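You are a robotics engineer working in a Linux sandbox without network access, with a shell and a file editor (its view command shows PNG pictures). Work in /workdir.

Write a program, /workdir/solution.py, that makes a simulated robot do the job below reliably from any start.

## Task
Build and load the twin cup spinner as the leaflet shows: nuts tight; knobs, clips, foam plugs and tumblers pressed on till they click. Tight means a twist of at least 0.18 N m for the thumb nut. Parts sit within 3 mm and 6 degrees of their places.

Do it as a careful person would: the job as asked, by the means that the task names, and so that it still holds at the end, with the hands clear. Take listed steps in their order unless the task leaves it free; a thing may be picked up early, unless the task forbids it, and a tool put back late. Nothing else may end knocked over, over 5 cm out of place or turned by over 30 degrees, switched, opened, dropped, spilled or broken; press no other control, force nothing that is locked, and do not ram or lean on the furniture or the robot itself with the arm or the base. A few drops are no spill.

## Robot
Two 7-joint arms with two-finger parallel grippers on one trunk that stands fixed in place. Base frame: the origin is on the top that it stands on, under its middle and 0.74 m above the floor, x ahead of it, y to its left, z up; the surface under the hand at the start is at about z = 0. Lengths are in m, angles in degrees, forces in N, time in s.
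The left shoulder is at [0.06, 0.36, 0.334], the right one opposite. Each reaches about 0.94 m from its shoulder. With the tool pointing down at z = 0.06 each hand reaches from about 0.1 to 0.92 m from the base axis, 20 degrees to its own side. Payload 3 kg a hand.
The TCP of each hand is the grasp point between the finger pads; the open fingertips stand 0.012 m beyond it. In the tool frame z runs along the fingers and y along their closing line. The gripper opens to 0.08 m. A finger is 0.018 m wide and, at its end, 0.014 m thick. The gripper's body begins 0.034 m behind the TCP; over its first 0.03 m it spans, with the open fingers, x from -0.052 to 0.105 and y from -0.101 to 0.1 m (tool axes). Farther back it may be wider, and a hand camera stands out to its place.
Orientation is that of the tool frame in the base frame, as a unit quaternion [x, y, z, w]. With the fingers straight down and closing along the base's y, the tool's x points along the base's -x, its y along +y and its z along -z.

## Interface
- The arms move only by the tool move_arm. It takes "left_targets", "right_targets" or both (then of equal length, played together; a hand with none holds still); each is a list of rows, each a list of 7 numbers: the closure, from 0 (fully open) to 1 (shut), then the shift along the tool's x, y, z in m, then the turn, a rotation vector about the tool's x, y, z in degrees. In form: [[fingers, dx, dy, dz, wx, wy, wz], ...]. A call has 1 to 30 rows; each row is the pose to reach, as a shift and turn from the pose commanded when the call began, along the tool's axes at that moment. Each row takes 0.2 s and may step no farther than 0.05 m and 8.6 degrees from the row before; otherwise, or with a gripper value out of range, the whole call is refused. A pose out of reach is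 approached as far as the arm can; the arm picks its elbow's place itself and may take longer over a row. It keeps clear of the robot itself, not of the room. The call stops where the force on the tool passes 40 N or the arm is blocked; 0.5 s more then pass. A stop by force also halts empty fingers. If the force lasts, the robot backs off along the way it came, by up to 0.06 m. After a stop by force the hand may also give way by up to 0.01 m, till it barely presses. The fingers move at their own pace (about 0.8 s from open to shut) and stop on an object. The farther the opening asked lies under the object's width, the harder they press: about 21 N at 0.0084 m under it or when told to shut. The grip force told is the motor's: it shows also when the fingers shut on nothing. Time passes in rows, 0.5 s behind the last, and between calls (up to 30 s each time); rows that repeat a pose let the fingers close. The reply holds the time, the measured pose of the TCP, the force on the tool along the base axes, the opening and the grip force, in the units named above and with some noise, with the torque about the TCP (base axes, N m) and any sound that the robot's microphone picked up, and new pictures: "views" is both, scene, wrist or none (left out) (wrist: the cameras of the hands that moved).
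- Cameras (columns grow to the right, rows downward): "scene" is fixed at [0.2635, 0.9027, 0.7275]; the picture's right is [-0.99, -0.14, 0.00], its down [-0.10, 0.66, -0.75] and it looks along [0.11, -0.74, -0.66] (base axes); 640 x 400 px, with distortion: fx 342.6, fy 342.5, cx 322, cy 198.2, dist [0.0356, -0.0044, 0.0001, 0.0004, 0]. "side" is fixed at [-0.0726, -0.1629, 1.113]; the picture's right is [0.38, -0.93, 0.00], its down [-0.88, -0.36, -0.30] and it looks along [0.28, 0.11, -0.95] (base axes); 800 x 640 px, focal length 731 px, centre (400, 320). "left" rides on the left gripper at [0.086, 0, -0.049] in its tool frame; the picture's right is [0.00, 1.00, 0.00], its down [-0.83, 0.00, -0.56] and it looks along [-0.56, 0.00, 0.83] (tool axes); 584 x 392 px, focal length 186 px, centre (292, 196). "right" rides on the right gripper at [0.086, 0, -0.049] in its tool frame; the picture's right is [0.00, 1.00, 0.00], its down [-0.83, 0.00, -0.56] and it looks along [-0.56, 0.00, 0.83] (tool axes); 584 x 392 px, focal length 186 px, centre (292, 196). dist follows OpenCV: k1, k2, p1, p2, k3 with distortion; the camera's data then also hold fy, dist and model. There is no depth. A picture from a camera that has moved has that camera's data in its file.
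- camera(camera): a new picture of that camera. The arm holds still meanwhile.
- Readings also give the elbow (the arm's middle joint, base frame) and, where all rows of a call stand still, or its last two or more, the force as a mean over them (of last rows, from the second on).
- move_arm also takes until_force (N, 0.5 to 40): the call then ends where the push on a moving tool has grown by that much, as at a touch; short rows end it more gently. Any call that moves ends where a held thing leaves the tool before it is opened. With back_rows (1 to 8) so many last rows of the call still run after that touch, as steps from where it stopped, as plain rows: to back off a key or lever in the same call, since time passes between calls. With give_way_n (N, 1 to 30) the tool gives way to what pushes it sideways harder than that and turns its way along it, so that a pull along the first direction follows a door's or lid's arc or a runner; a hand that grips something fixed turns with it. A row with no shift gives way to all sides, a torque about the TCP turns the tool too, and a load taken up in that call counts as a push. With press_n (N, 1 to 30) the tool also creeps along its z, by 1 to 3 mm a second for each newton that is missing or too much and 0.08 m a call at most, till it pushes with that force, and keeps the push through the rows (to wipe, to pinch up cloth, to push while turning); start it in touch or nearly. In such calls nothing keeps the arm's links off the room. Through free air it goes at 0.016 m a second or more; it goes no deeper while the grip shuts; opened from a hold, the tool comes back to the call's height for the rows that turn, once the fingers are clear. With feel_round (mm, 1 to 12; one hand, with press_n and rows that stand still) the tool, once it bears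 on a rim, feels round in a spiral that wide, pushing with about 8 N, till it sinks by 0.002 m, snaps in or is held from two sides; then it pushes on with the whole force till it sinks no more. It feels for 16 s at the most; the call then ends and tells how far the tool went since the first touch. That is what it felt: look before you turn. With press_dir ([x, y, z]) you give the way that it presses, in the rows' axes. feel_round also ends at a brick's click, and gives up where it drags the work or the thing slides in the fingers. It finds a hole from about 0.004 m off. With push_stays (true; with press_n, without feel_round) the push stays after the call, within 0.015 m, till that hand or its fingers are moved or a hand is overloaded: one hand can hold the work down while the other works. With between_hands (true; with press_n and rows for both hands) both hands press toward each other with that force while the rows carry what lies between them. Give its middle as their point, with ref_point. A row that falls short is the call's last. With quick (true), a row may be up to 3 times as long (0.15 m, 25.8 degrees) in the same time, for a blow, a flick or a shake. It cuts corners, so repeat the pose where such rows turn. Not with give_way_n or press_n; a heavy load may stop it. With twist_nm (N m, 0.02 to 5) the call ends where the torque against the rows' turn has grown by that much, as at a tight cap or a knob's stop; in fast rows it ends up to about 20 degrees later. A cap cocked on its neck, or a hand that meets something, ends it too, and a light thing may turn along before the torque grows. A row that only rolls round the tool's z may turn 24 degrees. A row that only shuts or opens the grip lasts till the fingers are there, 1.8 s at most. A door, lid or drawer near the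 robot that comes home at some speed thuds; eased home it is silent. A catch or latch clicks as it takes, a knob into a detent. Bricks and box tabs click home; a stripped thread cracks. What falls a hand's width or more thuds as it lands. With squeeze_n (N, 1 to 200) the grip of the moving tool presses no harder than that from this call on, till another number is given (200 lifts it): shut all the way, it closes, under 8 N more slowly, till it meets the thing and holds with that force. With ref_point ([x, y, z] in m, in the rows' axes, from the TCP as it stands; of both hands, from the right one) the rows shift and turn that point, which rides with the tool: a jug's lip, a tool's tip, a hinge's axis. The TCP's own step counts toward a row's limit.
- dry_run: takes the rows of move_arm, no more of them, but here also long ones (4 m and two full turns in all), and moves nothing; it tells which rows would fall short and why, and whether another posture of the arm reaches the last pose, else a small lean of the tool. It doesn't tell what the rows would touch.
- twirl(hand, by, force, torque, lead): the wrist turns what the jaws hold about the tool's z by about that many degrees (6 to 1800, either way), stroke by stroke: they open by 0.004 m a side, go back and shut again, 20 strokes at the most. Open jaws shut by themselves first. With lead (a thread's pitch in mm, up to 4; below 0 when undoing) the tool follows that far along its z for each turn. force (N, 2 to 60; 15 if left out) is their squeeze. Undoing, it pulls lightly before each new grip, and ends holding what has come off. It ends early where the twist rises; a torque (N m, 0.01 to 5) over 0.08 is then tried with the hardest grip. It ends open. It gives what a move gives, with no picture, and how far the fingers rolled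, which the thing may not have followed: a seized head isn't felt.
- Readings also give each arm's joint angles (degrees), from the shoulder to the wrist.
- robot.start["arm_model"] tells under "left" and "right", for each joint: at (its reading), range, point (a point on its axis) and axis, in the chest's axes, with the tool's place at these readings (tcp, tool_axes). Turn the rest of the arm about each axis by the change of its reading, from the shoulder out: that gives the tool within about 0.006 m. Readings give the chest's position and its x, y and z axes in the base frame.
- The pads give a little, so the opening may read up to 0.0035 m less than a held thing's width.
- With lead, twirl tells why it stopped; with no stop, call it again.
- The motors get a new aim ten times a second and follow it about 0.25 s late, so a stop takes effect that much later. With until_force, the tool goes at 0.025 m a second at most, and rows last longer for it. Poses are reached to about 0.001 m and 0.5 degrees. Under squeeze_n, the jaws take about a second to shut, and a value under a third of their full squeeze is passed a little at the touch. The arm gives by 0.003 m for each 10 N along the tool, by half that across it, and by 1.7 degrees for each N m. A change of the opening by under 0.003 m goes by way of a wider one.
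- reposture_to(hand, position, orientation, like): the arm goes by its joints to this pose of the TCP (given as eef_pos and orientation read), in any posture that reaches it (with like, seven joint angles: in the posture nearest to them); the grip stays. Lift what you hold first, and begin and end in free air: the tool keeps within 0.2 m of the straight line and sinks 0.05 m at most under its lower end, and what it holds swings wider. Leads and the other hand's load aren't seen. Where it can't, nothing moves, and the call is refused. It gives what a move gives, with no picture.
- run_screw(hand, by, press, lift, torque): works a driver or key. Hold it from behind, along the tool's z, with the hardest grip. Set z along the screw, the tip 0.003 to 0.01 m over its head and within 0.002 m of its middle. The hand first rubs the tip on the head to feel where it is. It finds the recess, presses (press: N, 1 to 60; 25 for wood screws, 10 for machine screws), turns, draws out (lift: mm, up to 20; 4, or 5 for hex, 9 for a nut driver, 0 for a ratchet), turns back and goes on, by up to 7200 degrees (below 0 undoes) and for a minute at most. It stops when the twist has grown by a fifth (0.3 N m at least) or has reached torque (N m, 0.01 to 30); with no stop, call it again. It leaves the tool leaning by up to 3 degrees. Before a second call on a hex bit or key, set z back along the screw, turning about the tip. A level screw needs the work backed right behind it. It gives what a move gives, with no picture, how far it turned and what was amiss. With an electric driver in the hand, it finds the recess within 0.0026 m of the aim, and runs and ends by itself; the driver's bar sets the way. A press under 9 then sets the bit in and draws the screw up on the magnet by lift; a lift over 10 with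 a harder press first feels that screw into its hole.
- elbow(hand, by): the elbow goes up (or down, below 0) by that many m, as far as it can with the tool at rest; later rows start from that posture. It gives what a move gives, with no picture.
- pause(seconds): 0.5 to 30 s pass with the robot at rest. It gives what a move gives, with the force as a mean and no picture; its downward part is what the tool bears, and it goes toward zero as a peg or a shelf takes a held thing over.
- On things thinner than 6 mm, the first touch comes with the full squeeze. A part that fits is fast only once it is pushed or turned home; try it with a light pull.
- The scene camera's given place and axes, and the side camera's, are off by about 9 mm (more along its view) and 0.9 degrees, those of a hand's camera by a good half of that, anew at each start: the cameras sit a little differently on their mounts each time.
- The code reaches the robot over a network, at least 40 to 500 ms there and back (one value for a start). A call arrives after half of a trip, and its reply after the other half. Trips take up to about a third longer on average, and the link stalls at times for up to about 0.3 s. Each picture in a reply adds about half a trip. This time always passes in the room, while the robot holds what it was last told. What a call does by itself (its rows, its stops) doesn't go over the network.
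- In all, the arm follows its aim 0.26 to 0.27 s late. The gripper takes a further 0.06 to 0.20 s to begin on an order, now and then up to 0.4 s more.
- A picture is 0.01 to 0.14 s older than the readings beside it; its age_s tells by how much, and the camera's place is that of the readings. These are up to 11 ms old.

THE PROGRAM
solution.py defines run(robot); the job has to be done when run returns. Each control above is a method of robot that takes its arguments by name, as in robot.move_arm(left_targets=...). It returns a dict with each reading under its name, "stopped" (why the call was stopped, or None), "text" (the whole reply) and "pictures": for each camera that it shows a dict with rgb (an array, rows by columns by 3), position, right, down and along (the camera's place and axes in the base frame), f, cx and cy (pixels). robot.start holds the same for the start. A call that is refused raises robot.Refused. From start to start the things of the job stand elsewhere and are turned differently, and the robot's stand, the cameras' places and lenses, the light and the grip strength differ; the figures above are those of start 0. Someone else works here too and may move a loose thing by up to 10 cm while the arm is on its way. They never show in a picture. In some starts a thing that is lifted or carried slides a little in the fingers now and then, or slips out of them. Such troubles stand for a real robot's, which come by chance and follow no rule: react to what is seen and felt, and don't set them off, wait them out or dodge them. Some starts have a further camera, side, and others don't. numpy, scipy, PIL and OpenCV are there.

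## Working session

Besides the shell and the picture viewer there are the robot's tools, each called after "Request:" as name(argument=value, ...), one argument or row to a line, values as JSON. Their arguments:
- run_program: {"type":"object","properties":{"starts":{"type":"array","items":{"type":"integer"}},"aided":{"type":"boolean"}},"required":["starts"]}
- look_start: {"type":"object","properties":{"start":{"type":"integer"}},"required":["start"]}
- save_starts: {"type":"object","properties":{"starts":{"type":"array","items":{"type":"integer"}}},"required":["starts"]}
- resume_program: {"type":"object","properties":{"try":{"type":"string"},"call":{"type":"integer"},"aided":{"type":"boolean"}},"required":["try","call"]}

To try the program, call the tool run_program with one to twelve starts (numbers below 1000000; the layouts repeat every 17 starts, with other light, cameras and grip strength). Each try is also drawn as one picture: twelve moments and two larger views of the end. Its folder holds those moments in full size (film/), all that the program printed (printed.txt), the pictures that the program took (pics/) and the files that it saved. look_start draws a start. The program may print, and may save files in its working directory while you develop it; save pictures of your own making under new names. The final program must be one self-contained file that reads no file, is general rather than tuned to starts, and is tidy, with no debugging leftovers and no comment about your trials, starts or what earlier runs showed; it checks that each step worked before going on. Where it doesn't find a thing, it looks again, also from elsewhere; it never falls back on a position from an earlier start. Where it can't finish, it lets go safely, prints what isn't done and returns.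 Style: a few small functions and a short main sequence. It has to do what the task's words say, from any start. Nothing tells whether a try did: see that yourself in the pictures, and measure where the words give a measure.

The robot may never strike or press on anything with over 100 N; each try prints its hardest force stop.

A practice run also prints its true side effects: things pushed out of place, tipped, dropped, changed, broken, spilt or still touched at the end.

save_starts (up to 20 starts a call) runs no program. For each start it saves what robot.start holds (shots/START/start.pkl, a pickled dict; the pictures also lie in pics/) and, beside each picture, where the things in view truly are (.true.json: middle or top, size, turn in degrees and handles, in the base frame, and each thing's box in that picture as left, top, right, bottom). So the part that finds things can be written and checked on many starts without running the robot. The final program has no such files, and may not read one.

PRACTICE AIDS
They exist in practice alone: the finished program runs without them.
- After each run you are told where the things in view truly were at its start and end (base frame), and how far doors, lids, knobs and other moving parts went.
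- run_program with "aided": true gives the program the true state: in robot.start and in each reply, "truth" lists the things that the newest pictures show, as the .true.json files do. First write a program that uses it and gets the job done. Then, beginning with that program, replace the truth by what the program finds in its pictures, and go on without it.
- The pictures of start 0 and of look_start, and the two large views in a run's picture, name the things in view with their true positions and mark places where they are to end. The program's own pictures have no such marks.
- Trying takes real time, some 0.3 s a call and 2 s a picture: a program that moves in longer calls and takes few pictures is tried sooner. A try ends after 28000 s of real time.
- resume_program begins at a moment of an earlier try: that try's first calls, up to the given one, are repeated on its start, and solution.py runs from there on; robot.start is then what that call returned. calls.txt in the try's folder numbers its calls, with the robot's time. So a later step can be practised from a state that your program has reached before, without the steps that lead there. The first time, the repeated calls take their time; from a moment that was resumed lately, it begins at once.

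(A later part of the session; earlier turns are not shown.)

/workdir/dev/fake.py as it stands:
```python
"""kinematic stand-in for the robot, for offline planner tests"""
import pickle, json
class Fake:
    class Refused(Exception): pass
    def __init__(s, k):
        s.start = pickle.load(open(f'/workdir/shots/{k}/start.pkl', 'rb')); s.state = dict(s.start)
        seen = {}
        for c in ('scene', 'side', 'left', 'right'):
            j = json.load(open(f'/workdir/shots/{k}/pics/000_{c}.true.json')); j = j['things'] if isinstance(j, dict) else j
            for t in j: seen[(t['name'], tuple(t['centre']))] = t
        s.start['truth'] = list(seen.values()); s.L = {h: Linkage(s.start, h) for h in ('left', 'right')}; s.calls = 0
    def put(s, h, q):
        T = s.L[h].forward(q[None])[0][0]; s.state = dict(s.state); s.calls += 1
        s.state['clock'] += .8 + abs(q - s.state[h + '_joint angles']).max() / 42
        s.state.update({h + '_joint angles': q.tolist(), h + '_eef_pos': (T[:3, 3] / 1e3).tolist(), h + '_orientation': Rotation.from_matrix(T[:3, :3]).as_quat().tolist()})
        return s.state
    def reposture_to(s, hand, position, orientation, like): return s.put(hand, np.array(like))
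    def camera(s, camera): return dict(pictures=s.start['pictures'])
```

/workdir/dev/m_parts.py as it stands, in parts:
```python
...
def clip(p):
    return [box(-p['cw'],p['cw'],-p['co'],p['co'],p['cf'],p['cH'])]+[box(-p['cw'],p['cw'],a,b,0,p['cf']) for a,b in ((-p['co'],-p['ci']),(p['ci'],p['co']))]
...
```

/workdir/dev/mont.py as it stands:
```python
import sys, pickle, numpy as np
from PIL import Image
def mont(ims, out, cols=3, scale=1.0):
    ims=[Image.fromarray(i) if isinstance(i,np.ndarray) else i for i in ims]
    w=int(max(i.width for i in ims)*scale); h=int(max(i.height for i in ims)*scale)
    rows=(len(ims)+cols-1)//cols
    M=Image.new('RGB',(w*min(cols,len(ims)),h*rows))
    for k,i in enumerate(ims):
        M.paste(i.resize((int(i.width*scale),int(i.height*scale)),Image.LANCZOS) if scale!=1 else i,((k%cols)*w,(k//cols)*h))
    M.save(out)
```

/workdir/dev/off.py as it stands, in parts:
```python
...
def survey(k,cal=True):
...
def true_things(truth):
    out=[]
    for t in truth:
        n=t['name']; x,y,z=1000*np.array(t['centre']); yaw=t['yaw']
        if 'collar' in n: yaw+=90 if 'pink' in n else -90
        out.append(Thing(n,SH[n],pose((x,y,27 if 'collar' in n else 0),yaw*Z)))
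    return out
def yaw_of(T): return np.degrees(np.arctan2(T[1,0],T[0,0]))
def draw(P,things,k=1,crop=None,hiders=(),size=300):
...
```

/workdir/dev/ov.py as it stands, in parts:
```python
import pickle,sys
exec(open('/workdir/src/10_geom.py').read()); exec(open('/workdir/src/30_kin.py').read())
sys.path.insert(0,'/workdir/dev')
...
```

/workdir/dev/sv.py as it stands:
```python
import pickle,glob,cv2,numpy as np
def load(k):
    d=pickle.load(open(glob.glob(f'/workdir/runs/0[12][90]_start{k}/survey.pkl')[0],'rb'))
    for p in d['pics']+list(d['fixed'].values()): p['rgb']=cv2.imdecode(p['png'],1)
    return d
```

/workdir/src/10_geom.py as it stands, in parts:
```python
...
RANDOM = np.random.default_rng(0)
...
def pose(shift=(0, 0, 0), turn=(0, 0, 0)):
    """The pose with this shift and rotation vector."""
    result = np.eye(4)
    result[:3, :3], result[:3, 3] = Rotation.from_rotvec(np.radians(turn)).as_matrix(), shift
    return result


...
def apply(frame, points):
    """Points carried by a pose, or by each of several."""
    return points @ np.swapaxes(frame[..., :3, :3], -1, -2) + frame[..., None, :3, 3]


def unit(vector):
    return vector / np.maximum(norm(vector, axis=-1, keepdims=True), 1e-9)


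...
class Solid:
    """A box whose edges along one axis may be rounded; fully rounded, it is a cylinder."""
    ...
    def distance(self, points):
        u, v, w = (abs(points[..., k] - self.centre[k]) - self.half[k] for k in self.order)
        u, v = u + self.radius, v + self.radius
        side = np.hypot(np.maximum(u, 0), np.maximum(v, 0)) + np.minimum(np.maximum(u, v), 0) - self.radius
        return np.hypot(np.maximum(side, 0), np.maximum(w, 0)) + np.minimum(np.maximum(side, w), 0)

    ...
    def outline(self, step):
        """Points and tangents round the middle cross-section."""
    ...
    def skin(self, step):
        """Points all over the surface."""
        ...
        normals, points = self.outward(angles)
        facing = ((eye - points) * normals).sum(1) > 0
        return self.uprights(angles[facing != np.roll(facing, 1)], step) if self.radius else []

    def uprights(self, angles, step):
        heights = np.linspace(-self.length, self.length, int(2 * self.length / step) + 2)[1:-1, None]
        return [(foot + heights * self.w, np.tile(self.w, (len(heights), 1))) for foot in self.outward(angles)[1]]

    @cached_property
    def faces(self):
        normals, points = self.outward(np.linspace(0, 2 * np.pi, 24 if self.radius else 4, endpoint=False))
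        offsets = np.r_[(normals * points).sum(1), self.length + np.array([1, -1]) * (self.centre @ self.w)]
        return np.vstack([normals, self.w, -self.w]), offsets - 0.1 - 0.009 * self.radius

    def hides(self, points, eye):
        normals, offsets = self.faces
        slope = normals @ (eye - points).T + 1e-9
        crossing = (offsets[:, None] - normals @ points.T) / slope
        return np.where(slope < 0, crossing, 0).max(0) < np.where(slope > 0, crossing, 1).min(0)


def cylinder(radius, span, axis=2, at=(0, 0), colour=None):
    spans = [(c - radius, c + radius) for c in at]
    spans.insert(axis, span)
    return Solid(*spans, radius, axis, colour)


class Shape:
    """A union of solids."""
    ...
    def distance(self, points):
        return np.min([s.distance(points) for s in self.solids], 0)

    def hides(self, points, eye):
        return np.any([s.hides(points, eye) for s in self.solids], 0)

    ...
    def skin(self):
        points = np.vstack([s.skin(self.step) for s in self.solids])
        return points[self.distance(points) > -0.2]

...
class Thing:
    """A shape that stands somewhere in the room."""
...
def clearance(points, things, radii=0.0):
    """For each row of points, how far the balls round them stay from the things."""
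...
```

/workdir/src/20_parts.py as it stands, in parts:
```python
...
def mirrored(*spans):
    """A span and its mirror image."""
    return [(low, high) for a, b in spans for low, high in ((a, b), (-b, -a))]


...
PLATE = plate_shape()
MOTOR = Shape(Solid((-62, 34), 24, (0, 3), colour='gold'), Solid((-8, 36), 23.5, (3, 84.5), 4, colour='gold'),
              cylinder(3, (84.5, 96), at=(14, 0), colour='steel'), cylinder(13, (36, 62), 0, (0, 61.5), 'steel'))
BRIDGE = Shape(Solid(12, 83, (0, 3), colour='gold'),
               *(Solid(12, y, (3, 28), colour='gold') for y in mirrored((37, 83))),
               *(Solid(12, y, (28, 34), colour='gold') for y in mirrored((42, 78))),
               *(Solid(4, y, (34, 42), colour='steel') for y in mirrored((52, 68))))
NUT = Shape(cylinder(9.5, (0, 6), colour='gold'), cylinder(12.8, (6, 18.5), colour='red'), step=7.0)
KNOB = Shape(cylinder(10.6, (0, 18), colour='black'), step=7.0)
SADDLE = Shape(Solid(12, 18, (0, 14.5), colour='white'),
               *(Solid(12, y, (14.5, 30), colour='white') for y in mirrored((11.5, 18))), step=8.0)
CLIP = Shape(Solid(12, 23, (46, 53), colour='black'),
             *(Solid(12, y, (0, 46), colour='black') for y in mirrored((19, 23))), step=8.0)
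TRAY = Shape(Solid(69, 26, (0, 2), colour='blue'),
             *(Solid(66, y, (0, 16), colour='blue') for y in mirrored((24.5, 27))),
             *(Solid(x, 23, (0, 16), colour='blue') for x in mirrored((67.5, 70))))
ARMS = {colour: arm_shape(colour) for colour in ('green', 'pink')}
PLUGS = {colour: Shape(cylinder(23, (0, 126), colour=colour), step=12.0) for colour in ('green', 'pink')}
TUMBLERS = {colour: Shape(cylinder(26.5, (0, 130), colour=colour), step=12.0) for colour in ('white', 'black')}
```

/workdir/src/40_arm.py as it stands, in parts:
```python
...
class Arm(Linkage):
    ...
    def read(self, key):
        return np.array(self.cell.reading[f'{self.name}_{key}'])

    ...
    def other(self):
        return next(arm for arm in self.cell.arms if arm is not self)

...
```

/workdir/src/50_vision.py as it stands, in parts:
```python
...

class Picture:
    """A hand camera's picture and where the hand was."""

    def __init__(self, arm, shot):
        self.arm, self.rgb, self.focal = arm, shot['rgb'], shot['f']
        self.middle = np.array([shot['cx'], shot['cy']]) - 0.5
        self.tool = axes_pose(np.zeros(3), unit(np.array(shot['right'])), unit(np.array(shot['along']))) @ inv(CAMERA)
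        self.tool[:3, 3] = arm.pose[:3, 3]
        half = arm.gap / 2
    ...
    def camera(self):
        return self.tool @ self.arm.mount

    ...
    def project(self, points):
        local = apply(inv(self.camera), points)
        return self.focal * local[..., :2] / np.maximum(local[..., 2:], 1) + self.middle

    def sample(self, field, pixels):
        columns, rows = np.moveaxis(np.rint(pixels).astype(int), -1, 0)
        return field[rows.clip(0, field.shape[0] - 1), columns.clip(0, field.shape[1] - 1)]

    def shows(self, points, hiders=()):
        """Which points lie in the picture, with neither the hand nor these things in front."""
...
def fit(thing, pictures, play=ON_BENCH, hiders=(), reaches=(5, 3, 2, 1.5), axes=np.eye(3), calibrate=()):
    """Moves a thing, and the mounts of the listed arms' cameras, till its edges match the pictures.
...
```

View /workdir/v/f.png

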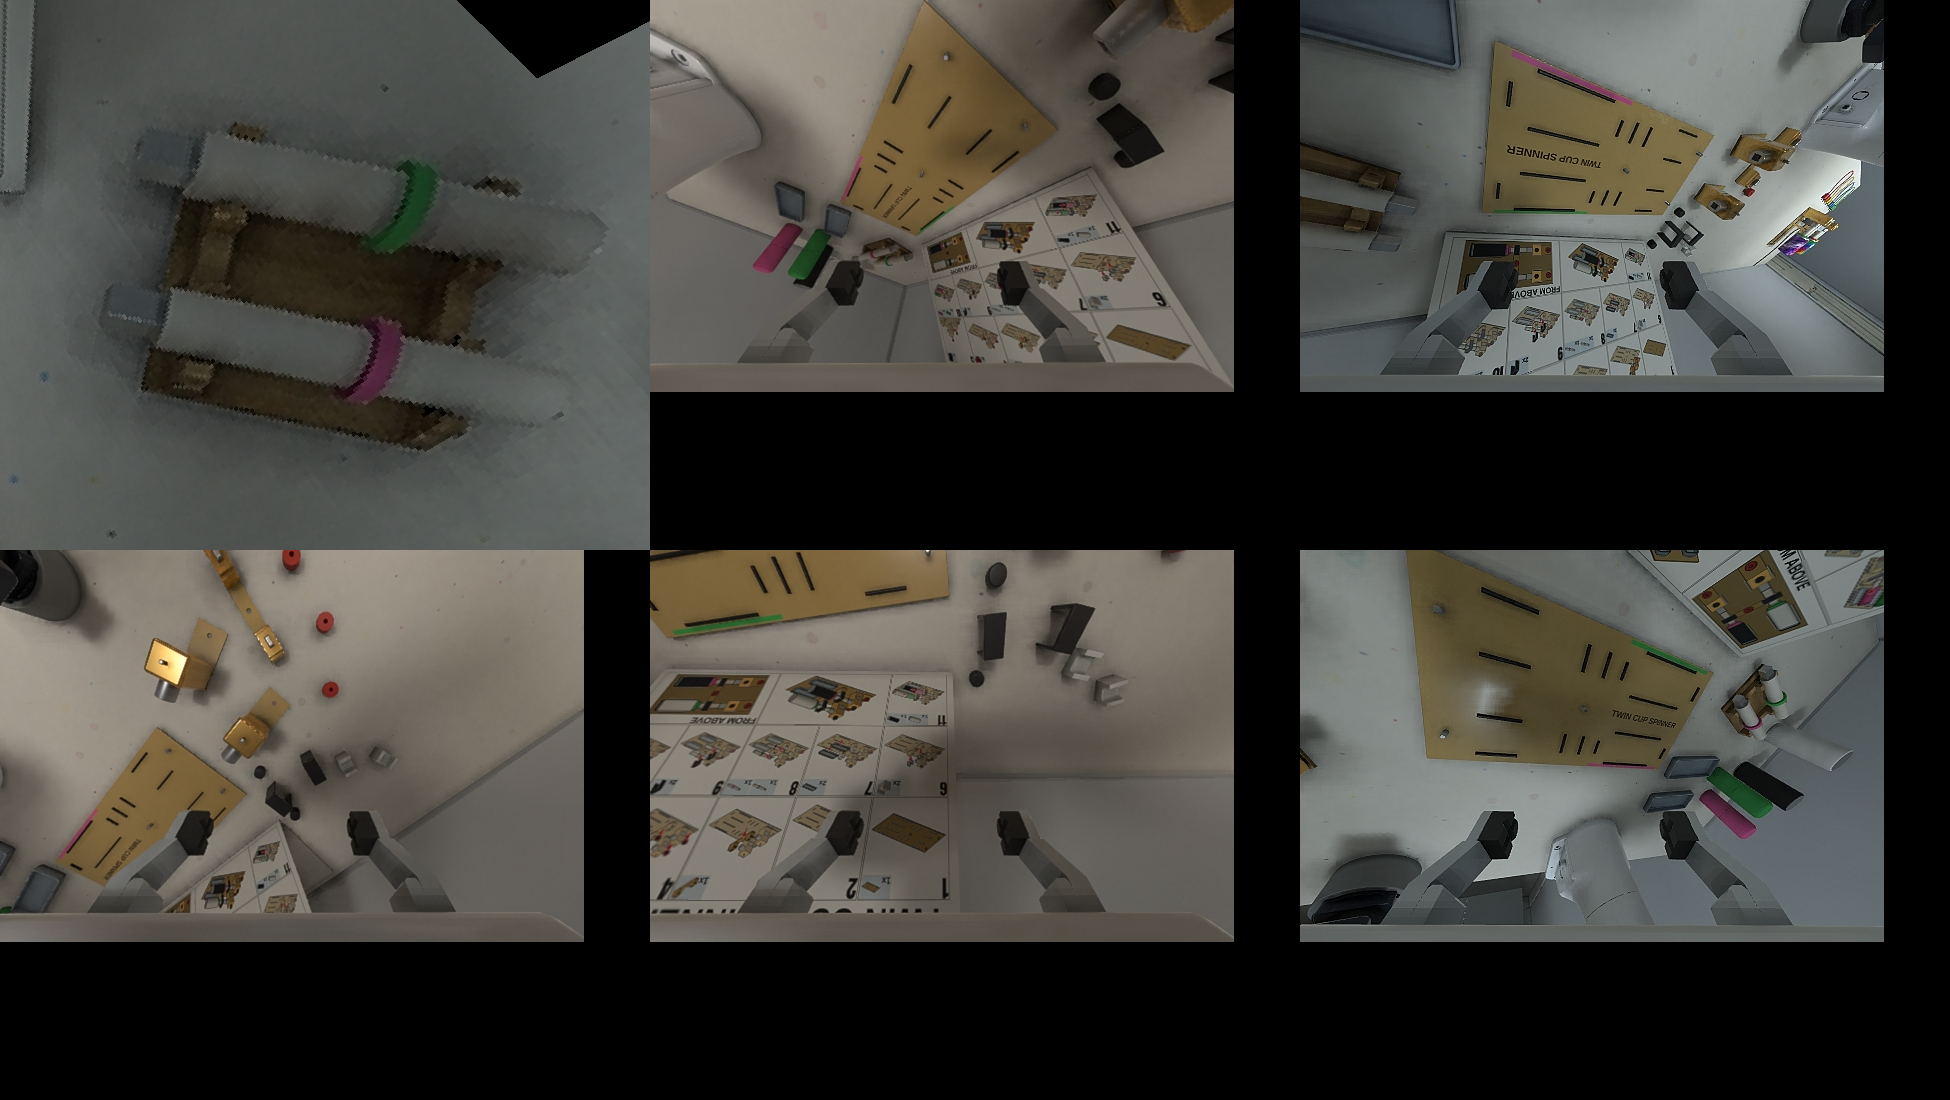

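```bash
cd /workdir; cat > /tmp/c5.py <<'EOF'
exec(open('/workdir/dev/off.py').read())
from scipy.optimize import minimize
def warp(p,g):
    px=p.project(g.reshape(-1,3)).reshape(*g.shape[:2],2).astype('f4'); return cv2.remap(p.rgb,px,None,cv2.INTER_LINEAR),p.shows(g.reshape(-1,3)).reshape(g.shape[:2])
def grid(x,y,lean,yaw,W,L0,L1,s):
    a,b=np.meshgrid(np.arange(W,-W,-s),np.arange(L1,L0,-s)); T=pose((x,y,0),yaw*Z)@pose(turn=lean*Y)
    return apply(T,np.stack([0*a,a,b],-1).reshape(-1,3)).reshape(*a.shape,3)
ims=[]
for k in (33,22,17):
    d,arms,pics=survey(k); px,py=d['plate'][:2,3]
    def cost(v,s=5):
        g=grid(v[0],py,v[1],v[2],130,20,200,s); A=[]
        for p in P:
            im,ok=warp(p,g); im=im.astype('f4').mean(2); im=cv2.GaussianBlur(im,(0,0),1); im-=cv2.GaussianBlur(im,(0,0),5); im/=np.sqrt(cv2.GaussianBlur(im*im,(0,0),6)+4); A.append((im*ok))
        A=np.array(A); return -((A.sum(0)**2-(A**2).sum(0)).mean())
    P=[p for p in pics if p.tag in (4,5,6,'start')]
    b=min(((cost((x,l,0)),x,l) for x in np.arange(px+110,px+230,10) for l in (20,30,40)))
    r=minimize(cost,[b[1],b[2],0],method='Nelder-Mead',options=dict(initial_simplex=np.array([b[1],b[2],0])+np.r_[[[0,0,0]],np.diag([5,4,2])],xatol=.2,fatol=.01)); print(k,px,py,b,r.x,r.fun)
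    g=grid(r.x[0],py,r.x[1],r.x[2],300,-30,400,1); A=[]
    for p in pics:
        im,ok=warp(p,g); im=im.astype('f4'); im[~ok]=np.nan
        if ok[100:350,150:450].mean()>.4: A.append(im/np.nanmedian(im)*150)
    im=np.nan_to_num(np.nanmedian(A,0)).clip(0,255).astype('u1'); im[::50,::5]=(255,0,0); im[::5,::50]=(255,0,0); ims.append(im)
mont(ims,'v/f.png',3)
EOF
time python /tmp/c5.py 2>&1 | grep -v -i 'warn\|nanmed'
```

```text
33 363.1369821176446 -218.53504521941232 (np.float32(-16.312181), np.float64(523.1369821176446), 30) [517.34  32.05   0.79] -16.888795852661133
22 347.86422813889106 -413.80148784791317 (np.float32(-12.2286005), np.float64(517.8642281388911), 30) [517.48  31.11  -0.09] -12.367445945739746
17 290.2846750816065 96.06395683814304 (np.float32(-15.957278), np.float64(480.2846750816065), 30) [475.91  30.88  -2.22] -17.78292465209961
real	0m26.807s
user	0m29.581s
sys	0m1.326s
```

View /workdir/v/f.png

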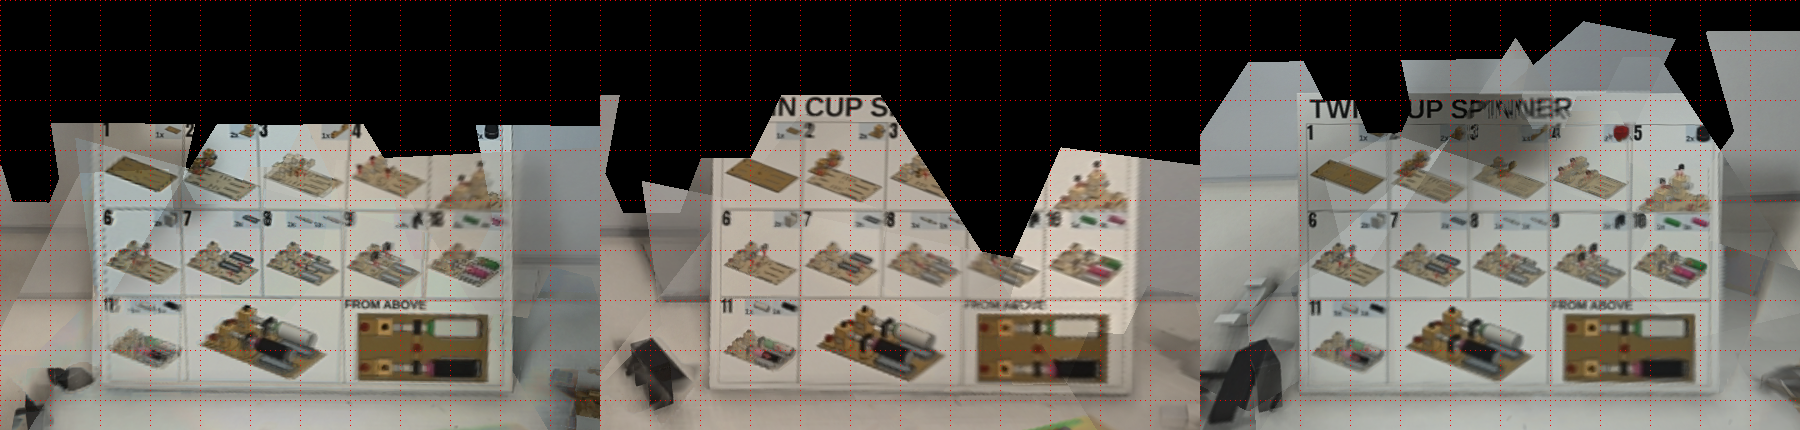

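```bash
cd /workdir; cat > /tmp/c6.py <<'EOF'
exec(open('/workdir/dev/off.py').read())
def line_score(pics,P0,D,T):
    # P0 (n,3) points on lines, D direction; returns mean response
    tot=np.zeros(len(P0)); cnt=tot.copy()
    pts=(P0[:,None]+T[:,None]*D).reshape(-1,3)
    for p in pics:
        ok=p.shows(pts)&(norm(pts-p.camera[:3,3],axis=1)<650); px=p.project(pts); t=unit(p.project(pts+D)-px)
        r=-(p.sample(p.grain,px)*(t[:,0]-1j*t[:,1])**2).real
        tot+=(r*ok).reshape(len(P0),-1).sum(1); cnt+=ok.reshape(len(P0),-1).sum(1)
    return tot/(cnt+20)
for k in range(17,34):
    d,arms,pics=survey(k); px,py=d['plate'][:2,3]; T=true_things(d['truth']); out=[]
    for name,rng in (('side',np.arange(py-800,py-450,2.)),('back',np.arange(px+200,1000,2.))):
        best=[]
        for a in (-2,-1,0,1,2):
            R=pose(turn=a*Z)[:3,:3]
            if name=='side': s=line_score(pics,np.c_[0*rng+300,rng,0*rng],R@X,np.arange(-350,380,15.))
            else: s=line_score(pics,np.c_[rng,0*rng+py,0*rng],R@Y,np.r_[-550:-230:15.,230:700:15.])
            best.append((s.max(),a,s))
        _,a,s=max(best,key=lambda b:b[0]); pk=[(int(rng[i]),round(float(s[i]),2)) for i in range(1,len(s)-1) if s[i]>=s[i-1] and s[i]>s[i+1] and s[i]>.12]
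        out.append((a,pk))
    print(k,int(px),int(py),'min y',int(min(t.pose[1,3] for t in T)),out)
EOF
time python /tmp/c6.py
```

```text
17 290 96 min y -444 [(0, [(-541, 0.25), (-527, 0.42)]), (0, [(716, 0.18), (732, 0.6)])]
18 288 80 min y -444 [(0, [(-545, 0.17), (-529, 0.35)]), (0, [(732, 0.59), (740, 0.55), (750, 0.51)])]
19 354 -407 min y -938 [(0, [(-1041, 0.22), (-1029, 0.54)]), (0, [(734, 0.52), (748, 0.51)])]
20 371 -202 min y -725 [(0, [(-840, 0.17), (-828, 0.39)]), (0, [(733, 0.62), (749, 0.54)])]
21 349 -422 min y -955 [(0, [(-1052, 0.15), (-1042, 0.27), (-1028, 0.49)]), (0, [(733, 0.72), (749, 0.59)])]
22 347 -413 min y -974 [(0, [(-1041, 0.24), (-1029, 0.54)]), (0, [(733, 0.58), (747, 0.54)])]
23 250 -380 min y -918 [(0, [(-992, 0.24), (-978, 0.54)]), (0, [(686, 0.4), (702, 0.39)])]
24 340 77 min y -450 [(0, [(-544, 0.22), (-528, 0.35)]), (0, [(734, 0.71), (752, 0.46)])]
25 365 -319 min y -872 [(0, [(-941, 0.19), (-927, 0.45)]), (0, [(721, 0.14), (735, 0.5), (749, 0.43)])]
26 358 -411 min y -885 [(0, [(-1043, 0.25), (-1029, 0.53)]), (0, [(720, 0.23), (734, 0.63), (748, 0.51)])]
27 324 -401 min y -943 [(0, [(-1043, 0.23), (-1029, 0.43)]), (0, [(734, 0.58), (748, 0.58)])]
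28 364 -221 min y -753 [(0, [(-843, 0.17), (-827, 0.39)]), (0, [(734, 0.48), (750, 0.53)])]
29 364 -411 min y -973 [(0, [(-1039, 0.2), (-1029, 0.45)]), (0, [(718, 0.17), (734, 0.48), (750, 0.48)])]
30 321 -404 min y -935 [(0, [(-1044, 0.21), (-1028, 0.53)]), (0, [(733, 0.59), (747, 0.57)])]
31 291 -272 min y -812 [(0, [(-892, 0.3), (-880, 0.48)]), (0, [(683, 0.51), (701, 0.55)])]
32 367 -402 min y -967 [(0, [(-1040, 0.24), (-1028, 0.44)]), (0, [(719, 0.18), (733, 0.67), (749, 0.54)])]
33 363 -218 min y -731 [(0, [(-842, 0.18), (-828, 0.37)]), (0, [(733, 0.57), (749, 0.55)])]
real	0m39.792s
user	0m38.567s
sys	0m0.382s
```

```bash
cd /workdir; python - <<'EOF'
s=open('src/50_vision.py').read()
old=s[s.index("    @cached_property\n    def grain(self):"):s.index("    @cached_property\n    def tints")]
s=s.replace(old,'''    @cached_property
    def clear(self):
        """Per pixel, whether the view goes past the hand."""
        rows, columns = np.mgrid[2:self.rgb.shape[0]:4, 2:self.rgb.shape[1]:4]
        rays = np.c_[(np.c_[columns.ravel(), rows.ravel()] - self.middle) / self.focal, np.ones(rows.size)]
        seen = self.shows(apply(self.camera, 300 * rays)).reshape(rows.shape)
        return cv2.resize(seen.astype(np.float32), self.rgb.shape[1::-1])

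''')
s=s.replace('''class Picture:''','''COLOURS = {  # tests on the tints of red and blue and on the lightness
    'gold': lambda r, b, light: (r > 0.02) & (b < -0.09) & (r < 0.03 - b),
    'red': lambda r, b, light: (r > 0.4) & (b < 0.22 * r) & (b > -0.5 * r),
    'pink': lambda r, b, light: (r > 0.25) & (b > 0.22 * r),
    'green': lambda r, b, light: (r < -0.15) & (b < -0.1),
    'blue': lambda r, b, light: (b - r > 0.09) & (r < 0) & (b > 0),
    'black': lambda r, b, light: (light < -0.5) & (np.hypot(r, b) < 0.16),
    'white': lambda r, b, light: (light > -0.9) & (np.hypot(r, b) < 0.08),
}


def grain(tones):
    """Per pixel, how plainly an edge passes, with twice its normal's angle as the phase."""
    smooth = cv2.GaussianBlur(tones, (0, 0), 0.7)
    dx, dy = (cv2.Sobel(smooth, -1, k, 1 - k, scale=1 / 8) for k in (1, 0))
    xx, xy, yy = (cv2.GaussianBlur(a @ np.ones(3, np.float32), (0, 0), 0.8) for a in (dx * dx, dx * dy, dy * dy))
    return (xx - yy + 2j * xy) / (xx + yy + 0.05)


def facing(normals):
    """What to multiply the grain by, so that edges with these normals count as one."""
    return (normals[..., 0] - 1j * normals[..., 1]) ** 2


class Picture:''')
s=s.replace('''    @cached_property
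    def clear(self):''','''    @cached_property
    def grain(self):
        return grain(self.tones)

    @cached_property
    def clear(self):''')
s+='''
def likeness(thing, pictures, hiders=()):
    """How well a thing's edges and colours match the pictures (0 to 1); None if they show too little of it."""
    edges, colours = [], []
    for picture in pictures:
        points, pixels, normals = picture.outline(thing.shape, thing.pose, hiders)
        edges.append((picture.sample(picture.grain, pixels) * facing(normals)).real)
        for colour, points in thing.shape.patches:
            points = points[~thing.shape.hides(points, apply(inv(thing.pose), picture.camera[:3, 3])[0])]
            points = apply(thing.pose, points)
            tints = picture.sample(picture.tints, picture.project(points[picture.shows(points, hiders)]))
            colours.append((colour, COLOURS[colour](*tints.T)))
    shares = [np.concatenate([hits for c, hits in colours if c == colour]) for colour in {c for c, _ in colours}]
    edges = np.concatenate(edges)
    if len(edges) < 25 or not any(map(len, shares)):
        return None
    return edges.mean() * min(1.0, *(hits.mean() / 0.55 for hits in shares if len(hits)))


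class Overhead:
    """Pictures of a patch of the bench, merged into views from straight above for any height."""

    def __init__(self, pictures, low, high, step=3.0):
        self.pictures, self.step, self.layers = pictures, step, {}
        self.grid = np.stack(np.meshgrid(*(np.arange(a, b, step) for a, b in zip(low, high)), 0), -1)[:, :, 0]

    def layer(self, height, colour=None):
        """The share of the pictures that show this colour at this height, or else the grain there."""
        if (height, colour) not in self.layers:
            points, total, weights = self.grid + height * Z, 0, 1e-3
            for picture in self.pictures:
                pixels = picture.project(points).astype(np.float32)
                weight = cv2.remap(picture.clear, pixels, None, cv2.INTER_LINEAR)
                weight *= (300 / norm(points - picture.camera[:3, 3], axis=-1)) ** 2
                view = cv2.remap(picture.tints if colour else picture.tones, pixels, None, cv2.INTER_LINEAR)
                total = total + weight * (COLOURS[colour](*view.transpose(2, 0, 1)) if colour else grain(view))
                weights = weights + weight
            self.layers[height, colour] = (total / (weights + 0.15)).astype(np.float32 if colour else np.complex64)
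        return self.layers[height, colour]

    def gather(self, points, cells, colour=None):
        """For each cell, the layers' values at these points round it."""
        values = np.zeros((len(cells), len(points)), np.float32 if colour else np.complex64)
        offsets, heights = np.rint(points[:, 1::-1] / self.step).astype(int), np.rint(points[:, 2] / 5) * 5
        for height in set(heights):
            layer, index = self.layer(height, colour), cells[:, None] + offsets[heights == height]
            values[:, heights == height] = layer.take(index @ (layer.shape[1], 1), mode='clip')
        return values

    def places(self, shape, rest, yaws, count):
        """The poses in which a shape, resting so, best matches from above."""
        points, tangents = shape.edges(apply(inv(rest), 3000 * Z)[0])
        up, tangents = rest[2, :3], tangents @ rest[:3, :3].T
        top = np.flatnonzero((abs(tangents[:, 2]) < 0.2) & (shape.distance(points + 2.5 * up) > 0.05))
        top = top[::len(top) // 90 + 1]
        points, normals = apply(rest, points[top]), np.cross(tangents[top], Z)
        colour, patch = min(shape.patches, key=lambda entry: entry[0] in ('white', 'black'))
        patch = apply(rest, patch[~shape.hides(patch, apply(inv(rest), 3000 * Z)[0])])
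        patch = patch[::len(patch) // 12 + 1]
        reach = int(norm(points[:, :2], axis=1).max() / self.step) + 1
        busy = cv2.blur(abs(self.layer(np.rint(points[:, 2].max() / 5) * 5)), (2 * reach, 2 * reach))
        cells, found = np.argwhere(busy > 0.04), []
        for yaw in yaws:
            turn = pose(turn=yaw * Z)
            near = cells[self.gather(apply(turn, patch[:: len(patch) // 3 + 1]), cells, colour).mean(1) > 0.3]
            score = self.gather(apply(turn, patch), near, colour).mean(1).clip(max=0.6)
            score *= (self.gather(apply(turn, points), near) @ facing(apply(turn, normals))).real / len(points)
            found += [(score[k], pose(self.grid[tuple(near[k])]) @ turn @ rest) for k in np.argsort(-score)[:60]]
        places = []
        for score, place in sorted(found, key=lambda entry: -entry[0]):
            if score > 0.04 and len(places) < count and all(
                    shape.distance(apply(inv(other) @ place, shape.skin[::9])).max() > 9 for other in places):
                places.append(place)
        return places


def overlap(thing, others):
    return clearance(apply(thing.pose, thing.shape.skin)[None], others)[0] < -3


def search(shape, view, known, count=1, rests=(np.eye(4),), span=360, least=0.25):
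    """The best matches of a shape that stand clear of the known things and of each other."""
    matches = []
    for rest in rests:
        yaws = np.arange(0, span, np.degrees(2 * view.step / norm(shape.size[:2]) * 1.5)) if span else [0]
        for place in view.places(shape, rest, yaws, 2 * count + 4):
            thing = Thing('match', shape, place)
            if not overlap(thing, known):
                fit(thing, view.pictures, hiders=known, reaches=(1.3 * view.step, 3, 2))
                matches.append((likeness(thing, view.pictures, known) or 0, thing))
    found = []
    for score, thing in sorted(matches, key=lambda match: -match[0]):
        thing.score = score
        if score > least and len(found) < count and not overlap(thing, known + found):
            found.append(thing)
    return found

'''
open('src/50_vision.py','w').write(s)
s=open('src/10_geom.py').read()
s=s.replace('''    @cached_property
    def creases(self):
        """For each solid''','''    @cached_property
    def patches(self):
        """For each colour, points just under the surface, away from the edges."""
        found = {}
        for solid in self.solids:
            if solid.colour not in (None, 'steel') and np.sort(solid.half)[1] > 3:
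                points = solid.centre + (solid.skin(self.step / 2) - solid.centre)
                inner = (abs(points - solid.centre) < solid.half - 1.5).sum(1) >= 2 - bool(solid.radius)
                found.setdefault(solid.colour, []).append(points[inner & (self.distance(points) > -0.2)])
        return [(colour, RANDOM.permutation(np.vstack(points))[:150]) for colour, points in found.items()]

    @cached_property
    def creases(self):
        """For each solid''').replace("solid.centre + (solid.skin(self.step / 2) - solid.centre)","solid.skin(self.step / 2)").replace("points just under the surface","points on the surface")
open('src/10_geom.py','w').write(s)
s=open('src/20_parts.py').read()
s=s.replace("NUT = Shape(cylinder(9.5, (0, 6), colour='gold')","NUT = Shape(cylinder(9.5, (0, 6))")
s+='''RACK = Shape(Solid(58, 50, (0, 8)), *(Solid(x, 50, (0, 24)) for x in mirrored((38, 52))))
LEAFLET = Shape(Solid((0, 4), 211, (7, 306)), Solid((-0.5, 0), (-185, -54), (19, 87), colour='gold'), step=24.0)
LEAFLET_STAND = Shape(Solid((0, 130), 212, (0, 300)))
LEAN = pose(turn=31 * Y)
'''
open('src/20_parts.py','w').write(s)
EOF
cat > /tmp/d1.py <<'EOF'
exec(open('/workdir/dev/off.py').read())
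KINDS=[('motor',MOTOR,2,'left',0,360),('bridge',BRIDGE,1,'left',0,180),('nut',NUT,3,'left',0,0),('clip',CLIP,2,'left',0,180),('knob',KNOB,2,'left',0,0),('saddle',SADDLE,2,'left',0,180),
 ('gplug',PLUGS['green'],1,'right',0,0),('pplug',PLUGS['pink'],1,'right',0,0),('btum',TUMBLERS['black'],1,'right',0,0),('tray',TRAY,2,'right',0,180),('garm',ARMS['green'],1,'right',27,360),('parm',ARMS['pink'],1,'right',27,360),('wtum',TUMBLERS['white'],1,'right',0,0)]
res={}
for k in eval(sys.argv[1]):
    d,arms,pics=survey(k); T=true_things(d['truth']); px,py=d['plate'][:2,3]; known=[Thing('plate',PLATE,d['plate'])]; t0=time.time(); out=[]
    f=search(LEAFLET,Overhead([p for p in pics if p.tag in (4,5,6)],(px,py-300),(px+350,py+300),5),known,1,(pose(turn=-4*Z)@LEAN,LEAN,pose(turn=4*Z)@LEAN),0,0)
    out.append('leaf %s %.1f %.2f'%((f[0].pose[:2,3]-(px,py)).round(),yaw_of(f[0].pose),f[0].score) if f else 'NO LEAF'); known+=f
    V={h:Overhead([p for p in pics if p.arm.name==h and p.tag in (0,1,2,3)],(60,py+a),(730,py+b)) for h,a,b in (('left',100,680),('right',-680,-100))}
    for n,sh,c,h,z,span in KINDS:
        t1=time.time(); f=search(sh,V[h],known,c+1,(pose(z*Z),),span,0); tr=[t for t in T if t.shape is sh]
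        err=max([min([abs(sh.distance(apply(inv(t.pose)@g.pose,sh.skin))).max() for g in f[:c]]+[99]) for t in tr]+[0])
        out.append(n+' '+'/'.join('%.0f'%(100*g.score) for g in f)+(' ERR%.0f'%err if err>2.5 else '')+(' FEW' if len(f)<c else '')); known+=f[:c]
        for g in f[:c]: g.name=n
    print(k,'; '.join(out),round(time.time()-t0)); res[k]=[(g.name,g.pose) for g in known]
    pickle.dump(res[k],open(f'/workdir/dev/found{k}.pkl','wb'))
EOF
export OMP_NUM_THREADS=1; python /tmp/d1.py "range(17,26)" > /tmp/o1 2>&1 & python /tmp/d1.py "range(26,34)" > /tmp/o2 2>&1; wait; cat /tmp/o1 /tmp/o2
```

```text
17 leaf [185. -10.] -2.0 0.87; motor 68/68/68 ERR99; bridge 64/63; nut 87/87/87/87; clip 78/78/77 ERR65; knob 93/83/27; saddle 47/46/36; gplug 83/83; pplug 79/79; btum 93/93; tray 84/80/78; garm 47/43; parm 59; wtum 54/53 24
18 leaf [230.   3.] -0.0 0.83; motor 67/65/65 ERR99; bridge 62/62; nut 86/86/86/86; clip 87/86/86; knob 94/93/44; saddle 49/45/44 ERR71; gplug 87/87; pplug 83/83; btum 95/95; tray 86/82/79 ERR99; garm 46/46; parm 61/61; wtum 65/63 26
19 leaf [120. 158.] 3.2 0.21; motor 64/63/60 ERR99; bridge 60; nut 86/85/81; clip 83/62/54 ERR90; knob 91/89/89; saddle 45/45/22; gplug 84/83; pplug 84/83; btum 91/19; tray 84/83/75; garm 51/49; parm 59/59; wtum 61/58 29
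20 NO LEAF; motor 78/78/77 ERR99; bridge 59; nut 85/85/83/82; clip 68/67/66 ERR49; knob 91/91/19; saddle 41/41/40 ERR99; gplug 86/86; pplug 83/82; btum 95/95; tray 81/80/79; garm 49/48; parm 57/57; wtum 75/56 28
21 leaf [159. 177.] 0.9 0.25; motor 68/68/68 ERR99; bridge 61/58; nut 87/86/80; clip 77/52/35 ERR19; knob 93/91/10; saddle 50/50/48 ERR50; gplug 86/86; pplug 87/86; btum 94/94; tray 85/82/80; garm 50/48; parm 60/60; wtum 69 29
22 leaf [168. 152.] -0.4 0.20; motor 74/74/73 ERR99; bridge 63; nut 87/84/84/81; clip 85/85/77 ERR85; knob 93/92/41; saddle 57/51/49 ERR99; gplug 85/85; pplug 84/84; btum 94/93; tray 83/81/79; garm 50/50; parm 56/56; wtum 88/54 32
23 leaf [207.  35.] 3.3 0.32; motor 67/67/67 ERR99; bridge 54/52; nut 82/82/81/81; clip 76/72/72 ERR3; knob 93/92/38; saddle 41/40/21; gplug 85/85; pplug 85/85; btum 94/94; tray 75/75/71 ERR81; garm 49/49; parm 57/57; wtum 89/43 30
24 leaf [158. -98.] 2.5 0.07; motor 65/65/62 ERR99; bridge 56; nut 87/87/87/84; clip 83/83/81 ERR95; knob 94/94/93 ERR43; saddle 41/36/19; gplug 84/84; pplug 83/83; btum 91/91; tray 83/82/81; garm 54/54; parm 61/61; wtum 69/58 28
25 leaf [151.  52.] -0.3 0.44; motor 70/69/66 ERR99; bridge 60/60; nut 85/84/80; clip 77/77/73 ERR78; knob 92/91/90; saddle 52/52/32 ERR99; gplug 85/85; pplug 87/87; btum 95/95; tray 87/86/84 ERR99; garm 50/49; parm 56; wtum 78/65 29
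26 leaf [155. 154.] 0.2 0.23; motor 72/72/70 ERR99; bridge 59/59; nut 87/85/83; clip 78/78/78 ERR3; knob 93/92/92; saddle 46/43/15; gplug 84/84; pplug 84/84; btum 95/95; tray 83/78/78; garm 51; parm 57/57; wtum 93/61 26
27 leaf [189. 175.] 2.1 0.12; motor 75/75/75 ERR99; bridge 61; nut 86/84/84; clip 76/75/55 ERR85; knob 92/90; saddle 45/42/17; gplug 83/83; pplug 86/86; btum 94/6; tray 85/84/81; garm 47/47; parm 56; wtum 69/67 25
28 leaf [143. 171.] 3.5 0.20; motor 73/73/68 ERR99; bridge 60/58; nut 84/84/82; clip 75/74/74 ERR59; knob 92/92/17; saddle 43/43/4 ERR99; gplug 81/81; pplug 84/84; btum 94/94; tray 83/78/78; garm 50/49; parm 58/58; wtum 68/67 29
29 leaf [136. 162.] -1.7 0.24; motor 66/65/62 ERR99; bridge 59/57; nut 85/85/84/77; clip 88/87/82 ERR94; knob 90/90/58; saddle 44/40/14; gplug 82/82; pplug 84/83; btum 92/92; tray 79/75/74; garm 48/48; parm 53/53; wtum 88/62 30
30 leaf [193. -43.] 0.4 0.90; motor 67/64/60 ERR99; bridge 63/62; nut 87/80/79; clip 72/68/68 ERR80; knob 91/91/17; saddle 49/47/32; gplug 83; pplug 85/85; btum 94/94; tray 88/88/83 ERR99; garm 52; parm 58/58; wtum 73 32
31 NO LEAF; motor 66/65/64 ERR99; bridge 55/55; nut 84/84/83/82; clip 69/66/64; knob 87/87/80; saddle 43/32/21; gplug 86/86; pplug 83/82; btum 96/96; tray 81/80/80; garm 54/53; parm 61/61; wtum 78/62 29
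32 leaf [129. 138.] 3.3 0.20; motor 73/73/72 ERR99; bridge 62; nut 87/85/84; clip 82/82/75 ERR99; knob 93/92/92; saddle 50/50/41 ERR99; gplug 84/82; pplug 84/84; btum 96/96; tray 88/88/88; garm 54/54; parm 60/59; wtum 87/66 32
33 leaf [155. 170.] -0.5 0.24; motor 71/71/65 ERR99; bridge 59/58; nut 86/86/86/85; clip 79/71/70; knob 86/84/13; saddle 43/40/23; gplug 84/84; pplug 85/84; btum 95/95; tray 77/77/71 ERR99; garm 52/52; parm 59/59; wtum 64/63 30
```

```bash
cd /workdir; python - <<'EOF'
s=open('src/50_vision.py').read()
s=s.replace('''    return clearance(apply(thing.pose, thing.shape.skin)[None], others)[0] < -3
''','''    points = np.vstack([thing.shape.skin[::3], [solid.centre for solid in thing.shape.solids]])
    return clearance(apply(thing.pose, points)[None], others)[0] < -3 or any(
        norm(thing.centre - other.centre) < 15 for other in others)
''')
open('src/50_vision.py','w').write(s)
s=open('src/20_parts.py').read()
s=s.replace("Solid((0, 4), 211, (7, 306))","Solid((0, 4), 211, (7, 103))").replace("LEAFLET_STAND = Shape(Solid((0, 130), 212, (0, 300)))","LEAFLET_STAND = Shape(Solid((0, 130), 212, (0, 308)))")
open('src/20_parts.py','w').write(s)
EOF
sed -i 's/known+=f$/known+=[Thing("st",LEAFLET_STAND,g.pose) for g in f]/' /tmp/d1.py
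export OMP_NUM_THREADS=1; python /tmp/d1.py "range(17,26)" > /tmp/o1 2>&1 & python /tmp/d1.py "range(26,33)" > /tmp/o2 2>&1; python -m cProfile -s tottime /tmp/d1.py "[33]" | head -22 | cut -c1-260; wait; cat /tmp/o1 /tmp/o2
```

```text
33 leaf [158.  -2.] -0.2 0.77; motor 71/65; bridge 59; nut 86/86/85; clip 79/71/13; knob 92/88/13; saddle 43/41/21; gplug 84; pplug 85; btum 95/8; tray 77/71 ERR7; garm 52; parm 59; wtum 64 37
         4020181 function calls (4003311 primitive calls) in 38.908 seconds

   Ordered by: internal time

   ncalls  tottime  percall  cumtime  percall filename:lineno(function)
     1473   10.820    0.007   14.884    0.010 50_vision.py:191(gather)
    39292    2.803    0.000    3.516    0.000 10_geom.py:121(hides)
   153584    2.507    0.000    2.507    0.000 {method 'reduce' of 'numpy.ufunc' objects}
     5003    1.816    0.000    1.816    0.000 {remap}
       16    1.653    0.103   21.220    1.326 50_vision.py:200(places)
    61415    1.592    0.000    1.934    0.000 10_geom.py:41(apply)
     2538    1.168    0.000    6.982    0.003 50_vision.py:80(shows)
    31010    1.041    0.000    1.301    0.000 10_geom.py:22(pose)
    42016    1.029    0.000    2.064    0.000 _linalg.py:557(inv)
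     7370    0.829    0.000    1.964    0.000 50_vision.py:72(project)
     5101    0.703    0.000    0.703    0.000 {method 'take' of 'numpy.ndarray' objects}
    12256    0.574    0.000    0.876    0.000 10_geom.py:68(distance)
     1984    0.527    0.000    3.428    0.002 10_geom.py:180(edges)
     1441    0.526    0.000    2.131    0.001 50_vision.py:100(edge_offsets)
    42108    0.522    0.000    1.436    0.000 _linalg.py:2623(norm)
      114    0.468    0.004   10.960    0.096 50_vision.py:115(fit)
17 leaf [185.  -9.] -2.8 0.83; motor 68/68; bridge 64; nut 87/87/86; clip 78/77; knob 93/93/20; saddle 47/46/17; gplug 83; pplug 79; btum 93/0; tray 84/80; garm 47; parm 59; wtum 54/13 28
18 leaf [233.   3.] -0.2 0.86; motor 67/65; bridge 62; nut 86/86/86; clip 87/86; knob 94/93/44; saddle 49/44; gplug 87; pplug 83/5; btum 95/1; tray 86/75; garm 46; parm 61; wtum 63/22 26
19 leaf [134. -17.] 4.5 0.79; motor 64/60; bridge 60; nut 86/85/81; clip 77/75; knob 91/89/26; saddle 45/44; gplug 84; pplug 84; btum 91/19; tray 84/83; garm 51; parm 59; wtum 58 20
20 leaf [146. -17.] -1.3 0.75; motor 78/65; bridge 59; nut 85/83/82; clip 68/66/32; knob 91/91/11; saddle 41/40/14; gplug 86; pplug 83/9; btum 95/11; tray 81/80; garm 49; parm 57/20; wtum 56 20
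21 leaf [165.   5.] 0.8 0.86; motor 68/68; bridge 61; nut 87/86/80; clip 76/69/31; knob 93/91/27; saddle 49/47/10; gplug 86; pplug 87; btum 94/12; tray 85/82; garm 50; parm 60; wtum 69 22
22 leaf [172. -22.] -1.0 0.84; motor 74/68; bridge 63; nut 87/84/84; clip 84/76; knob 93/92/21; saddle 51/47/29; gplug 85; pplug 84; btum 94/2; tray 83/81; garm 50; parm 56; wtum 54 23
23 leaf [217.  -6.] -0.8 0.77; motor 67/59; bridge 54; nut 82/82/81; clip 76/72/15 ERR3; knob 93/92/38; saddle 41/40/21; gplug 85; pplug 85/0; btum 94/8; tray 75/68; garm 49; parm 57; wtum 43/10 32
24 leaf [162.   8.] -0.7 0.83; motor 65/62; bridge 56; nut 87/87/84; clip 83/81 ERR3; knob 94/93/53; saddle 41/36/9; gplug 84; pplug 83; btum 91/11; tray 83/82; garm 54; parm 61; wtum 58 33
25 leaf [151.  10.] -0.1 0.79; motor 70/63; bridge 60; nut 85/84/80; clip 77/73/9; knob 92/91/19; saddle 52/32; gplug 85; pplug 87; btum 95; tray 87/76; garm 50; parm 56; wtum 65 30
26 leaf [159. -19.] 0.3 0.80; motor 72/69; bridge 59; nut 87/85/83; clip 79/78 ERR3; knob 93/92/26; saddle 46/43/15; gplug 84; pplug 84; btum 95; tray 83/78; garm 51; parm 57; wtum 61 29
27 leaf [197. -19.] -0.2 0.86; motor 75/66; bridge 61; nut 86/84/84; clip 81/75/15; knob 92/90/50; saddle 45/42/22; gplug 83; pplug 86; btum 94/5; tray 85/84; garm 47; parm 56; wtum 69 25
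28 leaf [157.   1.] -0.5 0.79; motor 73/65; bridge 60/15; nut 84/84/82; clip 76/73/19; knob 92/92/26; saddle 44/4/2 ERR99; gplug 81; pplug 84; btum 94/14; tray 83/78; garm 50; parm 58; wtum 68 20
29 leaf [135. -13.] 0.1 0.79; motor 66/61; bridge 59; nut 85/85/77; clip 81/75/16; knob 90/90/37; saddle 44/40/14; gplug 82; pplug 84; btum 92/19; tray 79/75; garm 48; parm 53; wtum 62 22
30 leaf [193. -43.] 0.3 0.86; motor 67/60; bridge 63; nut 87/80/79; clip 72/68/16; knob 91/91/17; saddle 49/47/32; gplug 83; pplug 85; btum 94/8; tray 88/77; garm 52; parm 58; wtum 73 24
31 leaf [168.   3.] 1.0 0.82; motor 66/64; bridge 55; nut 84/83/82; clip 69/66; knob 87/87/23; saddle 43/32; gplug 86; pplug 83; btum 96/7; tray 81/80; garm 54; parm 61; wtum 62 25
32 leaf [143. -31.] -0.2 0.80; motor 73/66; bridge 62; nut 87/85/84; clip 82/75; knob 93/92/24; saddle 50/42/12; gplug 84; pplug 84; btum 96; tray 88/88; garm 54; parm 60; wtum 66 34
```

```bash
cd /workdir; python - <<'EOF'
s=open('src/50_vision.py').read()
old=s[s.index("    def gather(self"):s.index("    def places(self")]
s=s.replace(old,'''    def gather(self, points, cells, colour=None):
        """The layers' values at these points (rows) round each cell (columns)."""
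        offsets = np.rint(points[:, :2] / self.step).astype(int) @ (1, self.grid.shape[1])
        return np.array([self.layer(height, colour).take(cells + offset, mode='clip')
                         for height, offset in zip(np.rint(points[:, 2] / 5) * 5, offsets)])

''')
old=s[s.index("        cells, found = np.argwhere"):s.index("        places = []\n")]
s=s.replace(old,'''        cells, found = np.flatnonzero(busy > 0.04), []
        for yaw in yaws:
            turn = pose(turn=yaw * Z)
            score = self.gather(apply(turn, patch), cells, colour).mean(0)
            near, score = cells[score > 0.3], score[score > 0.3].clip(max=0.6)
            score *= (facing(apply(turn, normals)) @ self.gather(apply(turn, points), near)).real / len(points)
            found += [(score[k], near[k], turn) for k in np.argsort(-score)[:60] if score[k] > 0.04]
''')
old=s[s.index("        places = []\n"):s.index("def overlap(")]
s=s.replace(old,'''        places, probes = [], shape.skin[::len(shape.skin) // 40 + 1]
        for score, cell, turn in sorted(found, key=lambda entry: -entry[0])[:600]:
            place = turn @ rest
            place[:3, 3] += self.grid.reshape(-1, 3)[cell]
            if len(places) < count and all(shape.distance(apply(inv(p) @ place, probes)).max() > 8 for p in places):
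                places.append(place)
        return places


''')
open('src/50_vision.py','w').write(s)
EOF
cat > /tmp/c2.py <<'EOF'
exec(open('/workdir/dev/off.py').read())
from collections import defaultdict
E=defaultdict(list)
for k in range(17,34):
    d,arms,pics=survey(k); T=true_things(d['truth'])
    for t in T:
        if t.shape not in (TRAY,CLIP): continue
        side='left' if t.pose[1,3]>T[0].pose[1,3] else 'right'
        P=[p for p in pics if p.arm.name==side and p.tag in (0,1,2,3)]; p0=t.pose.copy(); hid=[o for o in T if o is not t]
        f=fit(t,P,hiders=hid); e=inv(p0)@t.pose
        E[t.name].append([*e[:2,3],yaw_of(e),f]); t.pose=p0
for n,e in E.items(): e=np.array(e); print(n[-12:].ljust(12),'mean',e.mean(0),'sd',e.std(0)[:3],'max',abs(e).max(0)[:3],'min',e.min(0)[3:])
EOF
export OMP_NUM_THREADS=1; python /tmp/c2.py & python /tmp/d1.py "[28,33]"; wait
python - <<'EOF'
exec(open('/workdir/dev/off.py').read())
d,arms,pics=survey(28); T=true_things(d['truth']); S=[t for t in T if t.shape is SADDLE]
mont([draw(p,S) for p in pics if p.arm.name=='left' and p.tag in (0,1,2,3)],'v/f.png',2)
EOF
```

```text
drip tray    mean [-0.11  0.31 -0.11  0.85] sd [0.43 0.55 0.28] max [1.07 1.71 0.68] min [0.71]
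keeper clip  mean [0.83 0.37 0.45 0.69] sd [1.07 0.7  1.89] max [3.8  2.44 4.86] min [0.5]
28 leaf [157.   1.] -0.5 0.79; motor 73/65; bridge 60/15; nut 84/84/82; clip 76/73; knob 92/92/29; saddle 44/4 ERR99; gplug 81; pplug 84; btum 94/18; tray 83/78; garm 51; parm 58; wtum 68 18
33 leaf [158.  -2.] -0.2 0.77; motor 71/65; bridge 60; nut 86/86/86; clip 79/71; knob 92/88/13; saddle 43/41/20; gplug 84; pplug 85; btum 95/8; tray 77/71 ERR7; garm 52; parm 59; wtum 64 20
```

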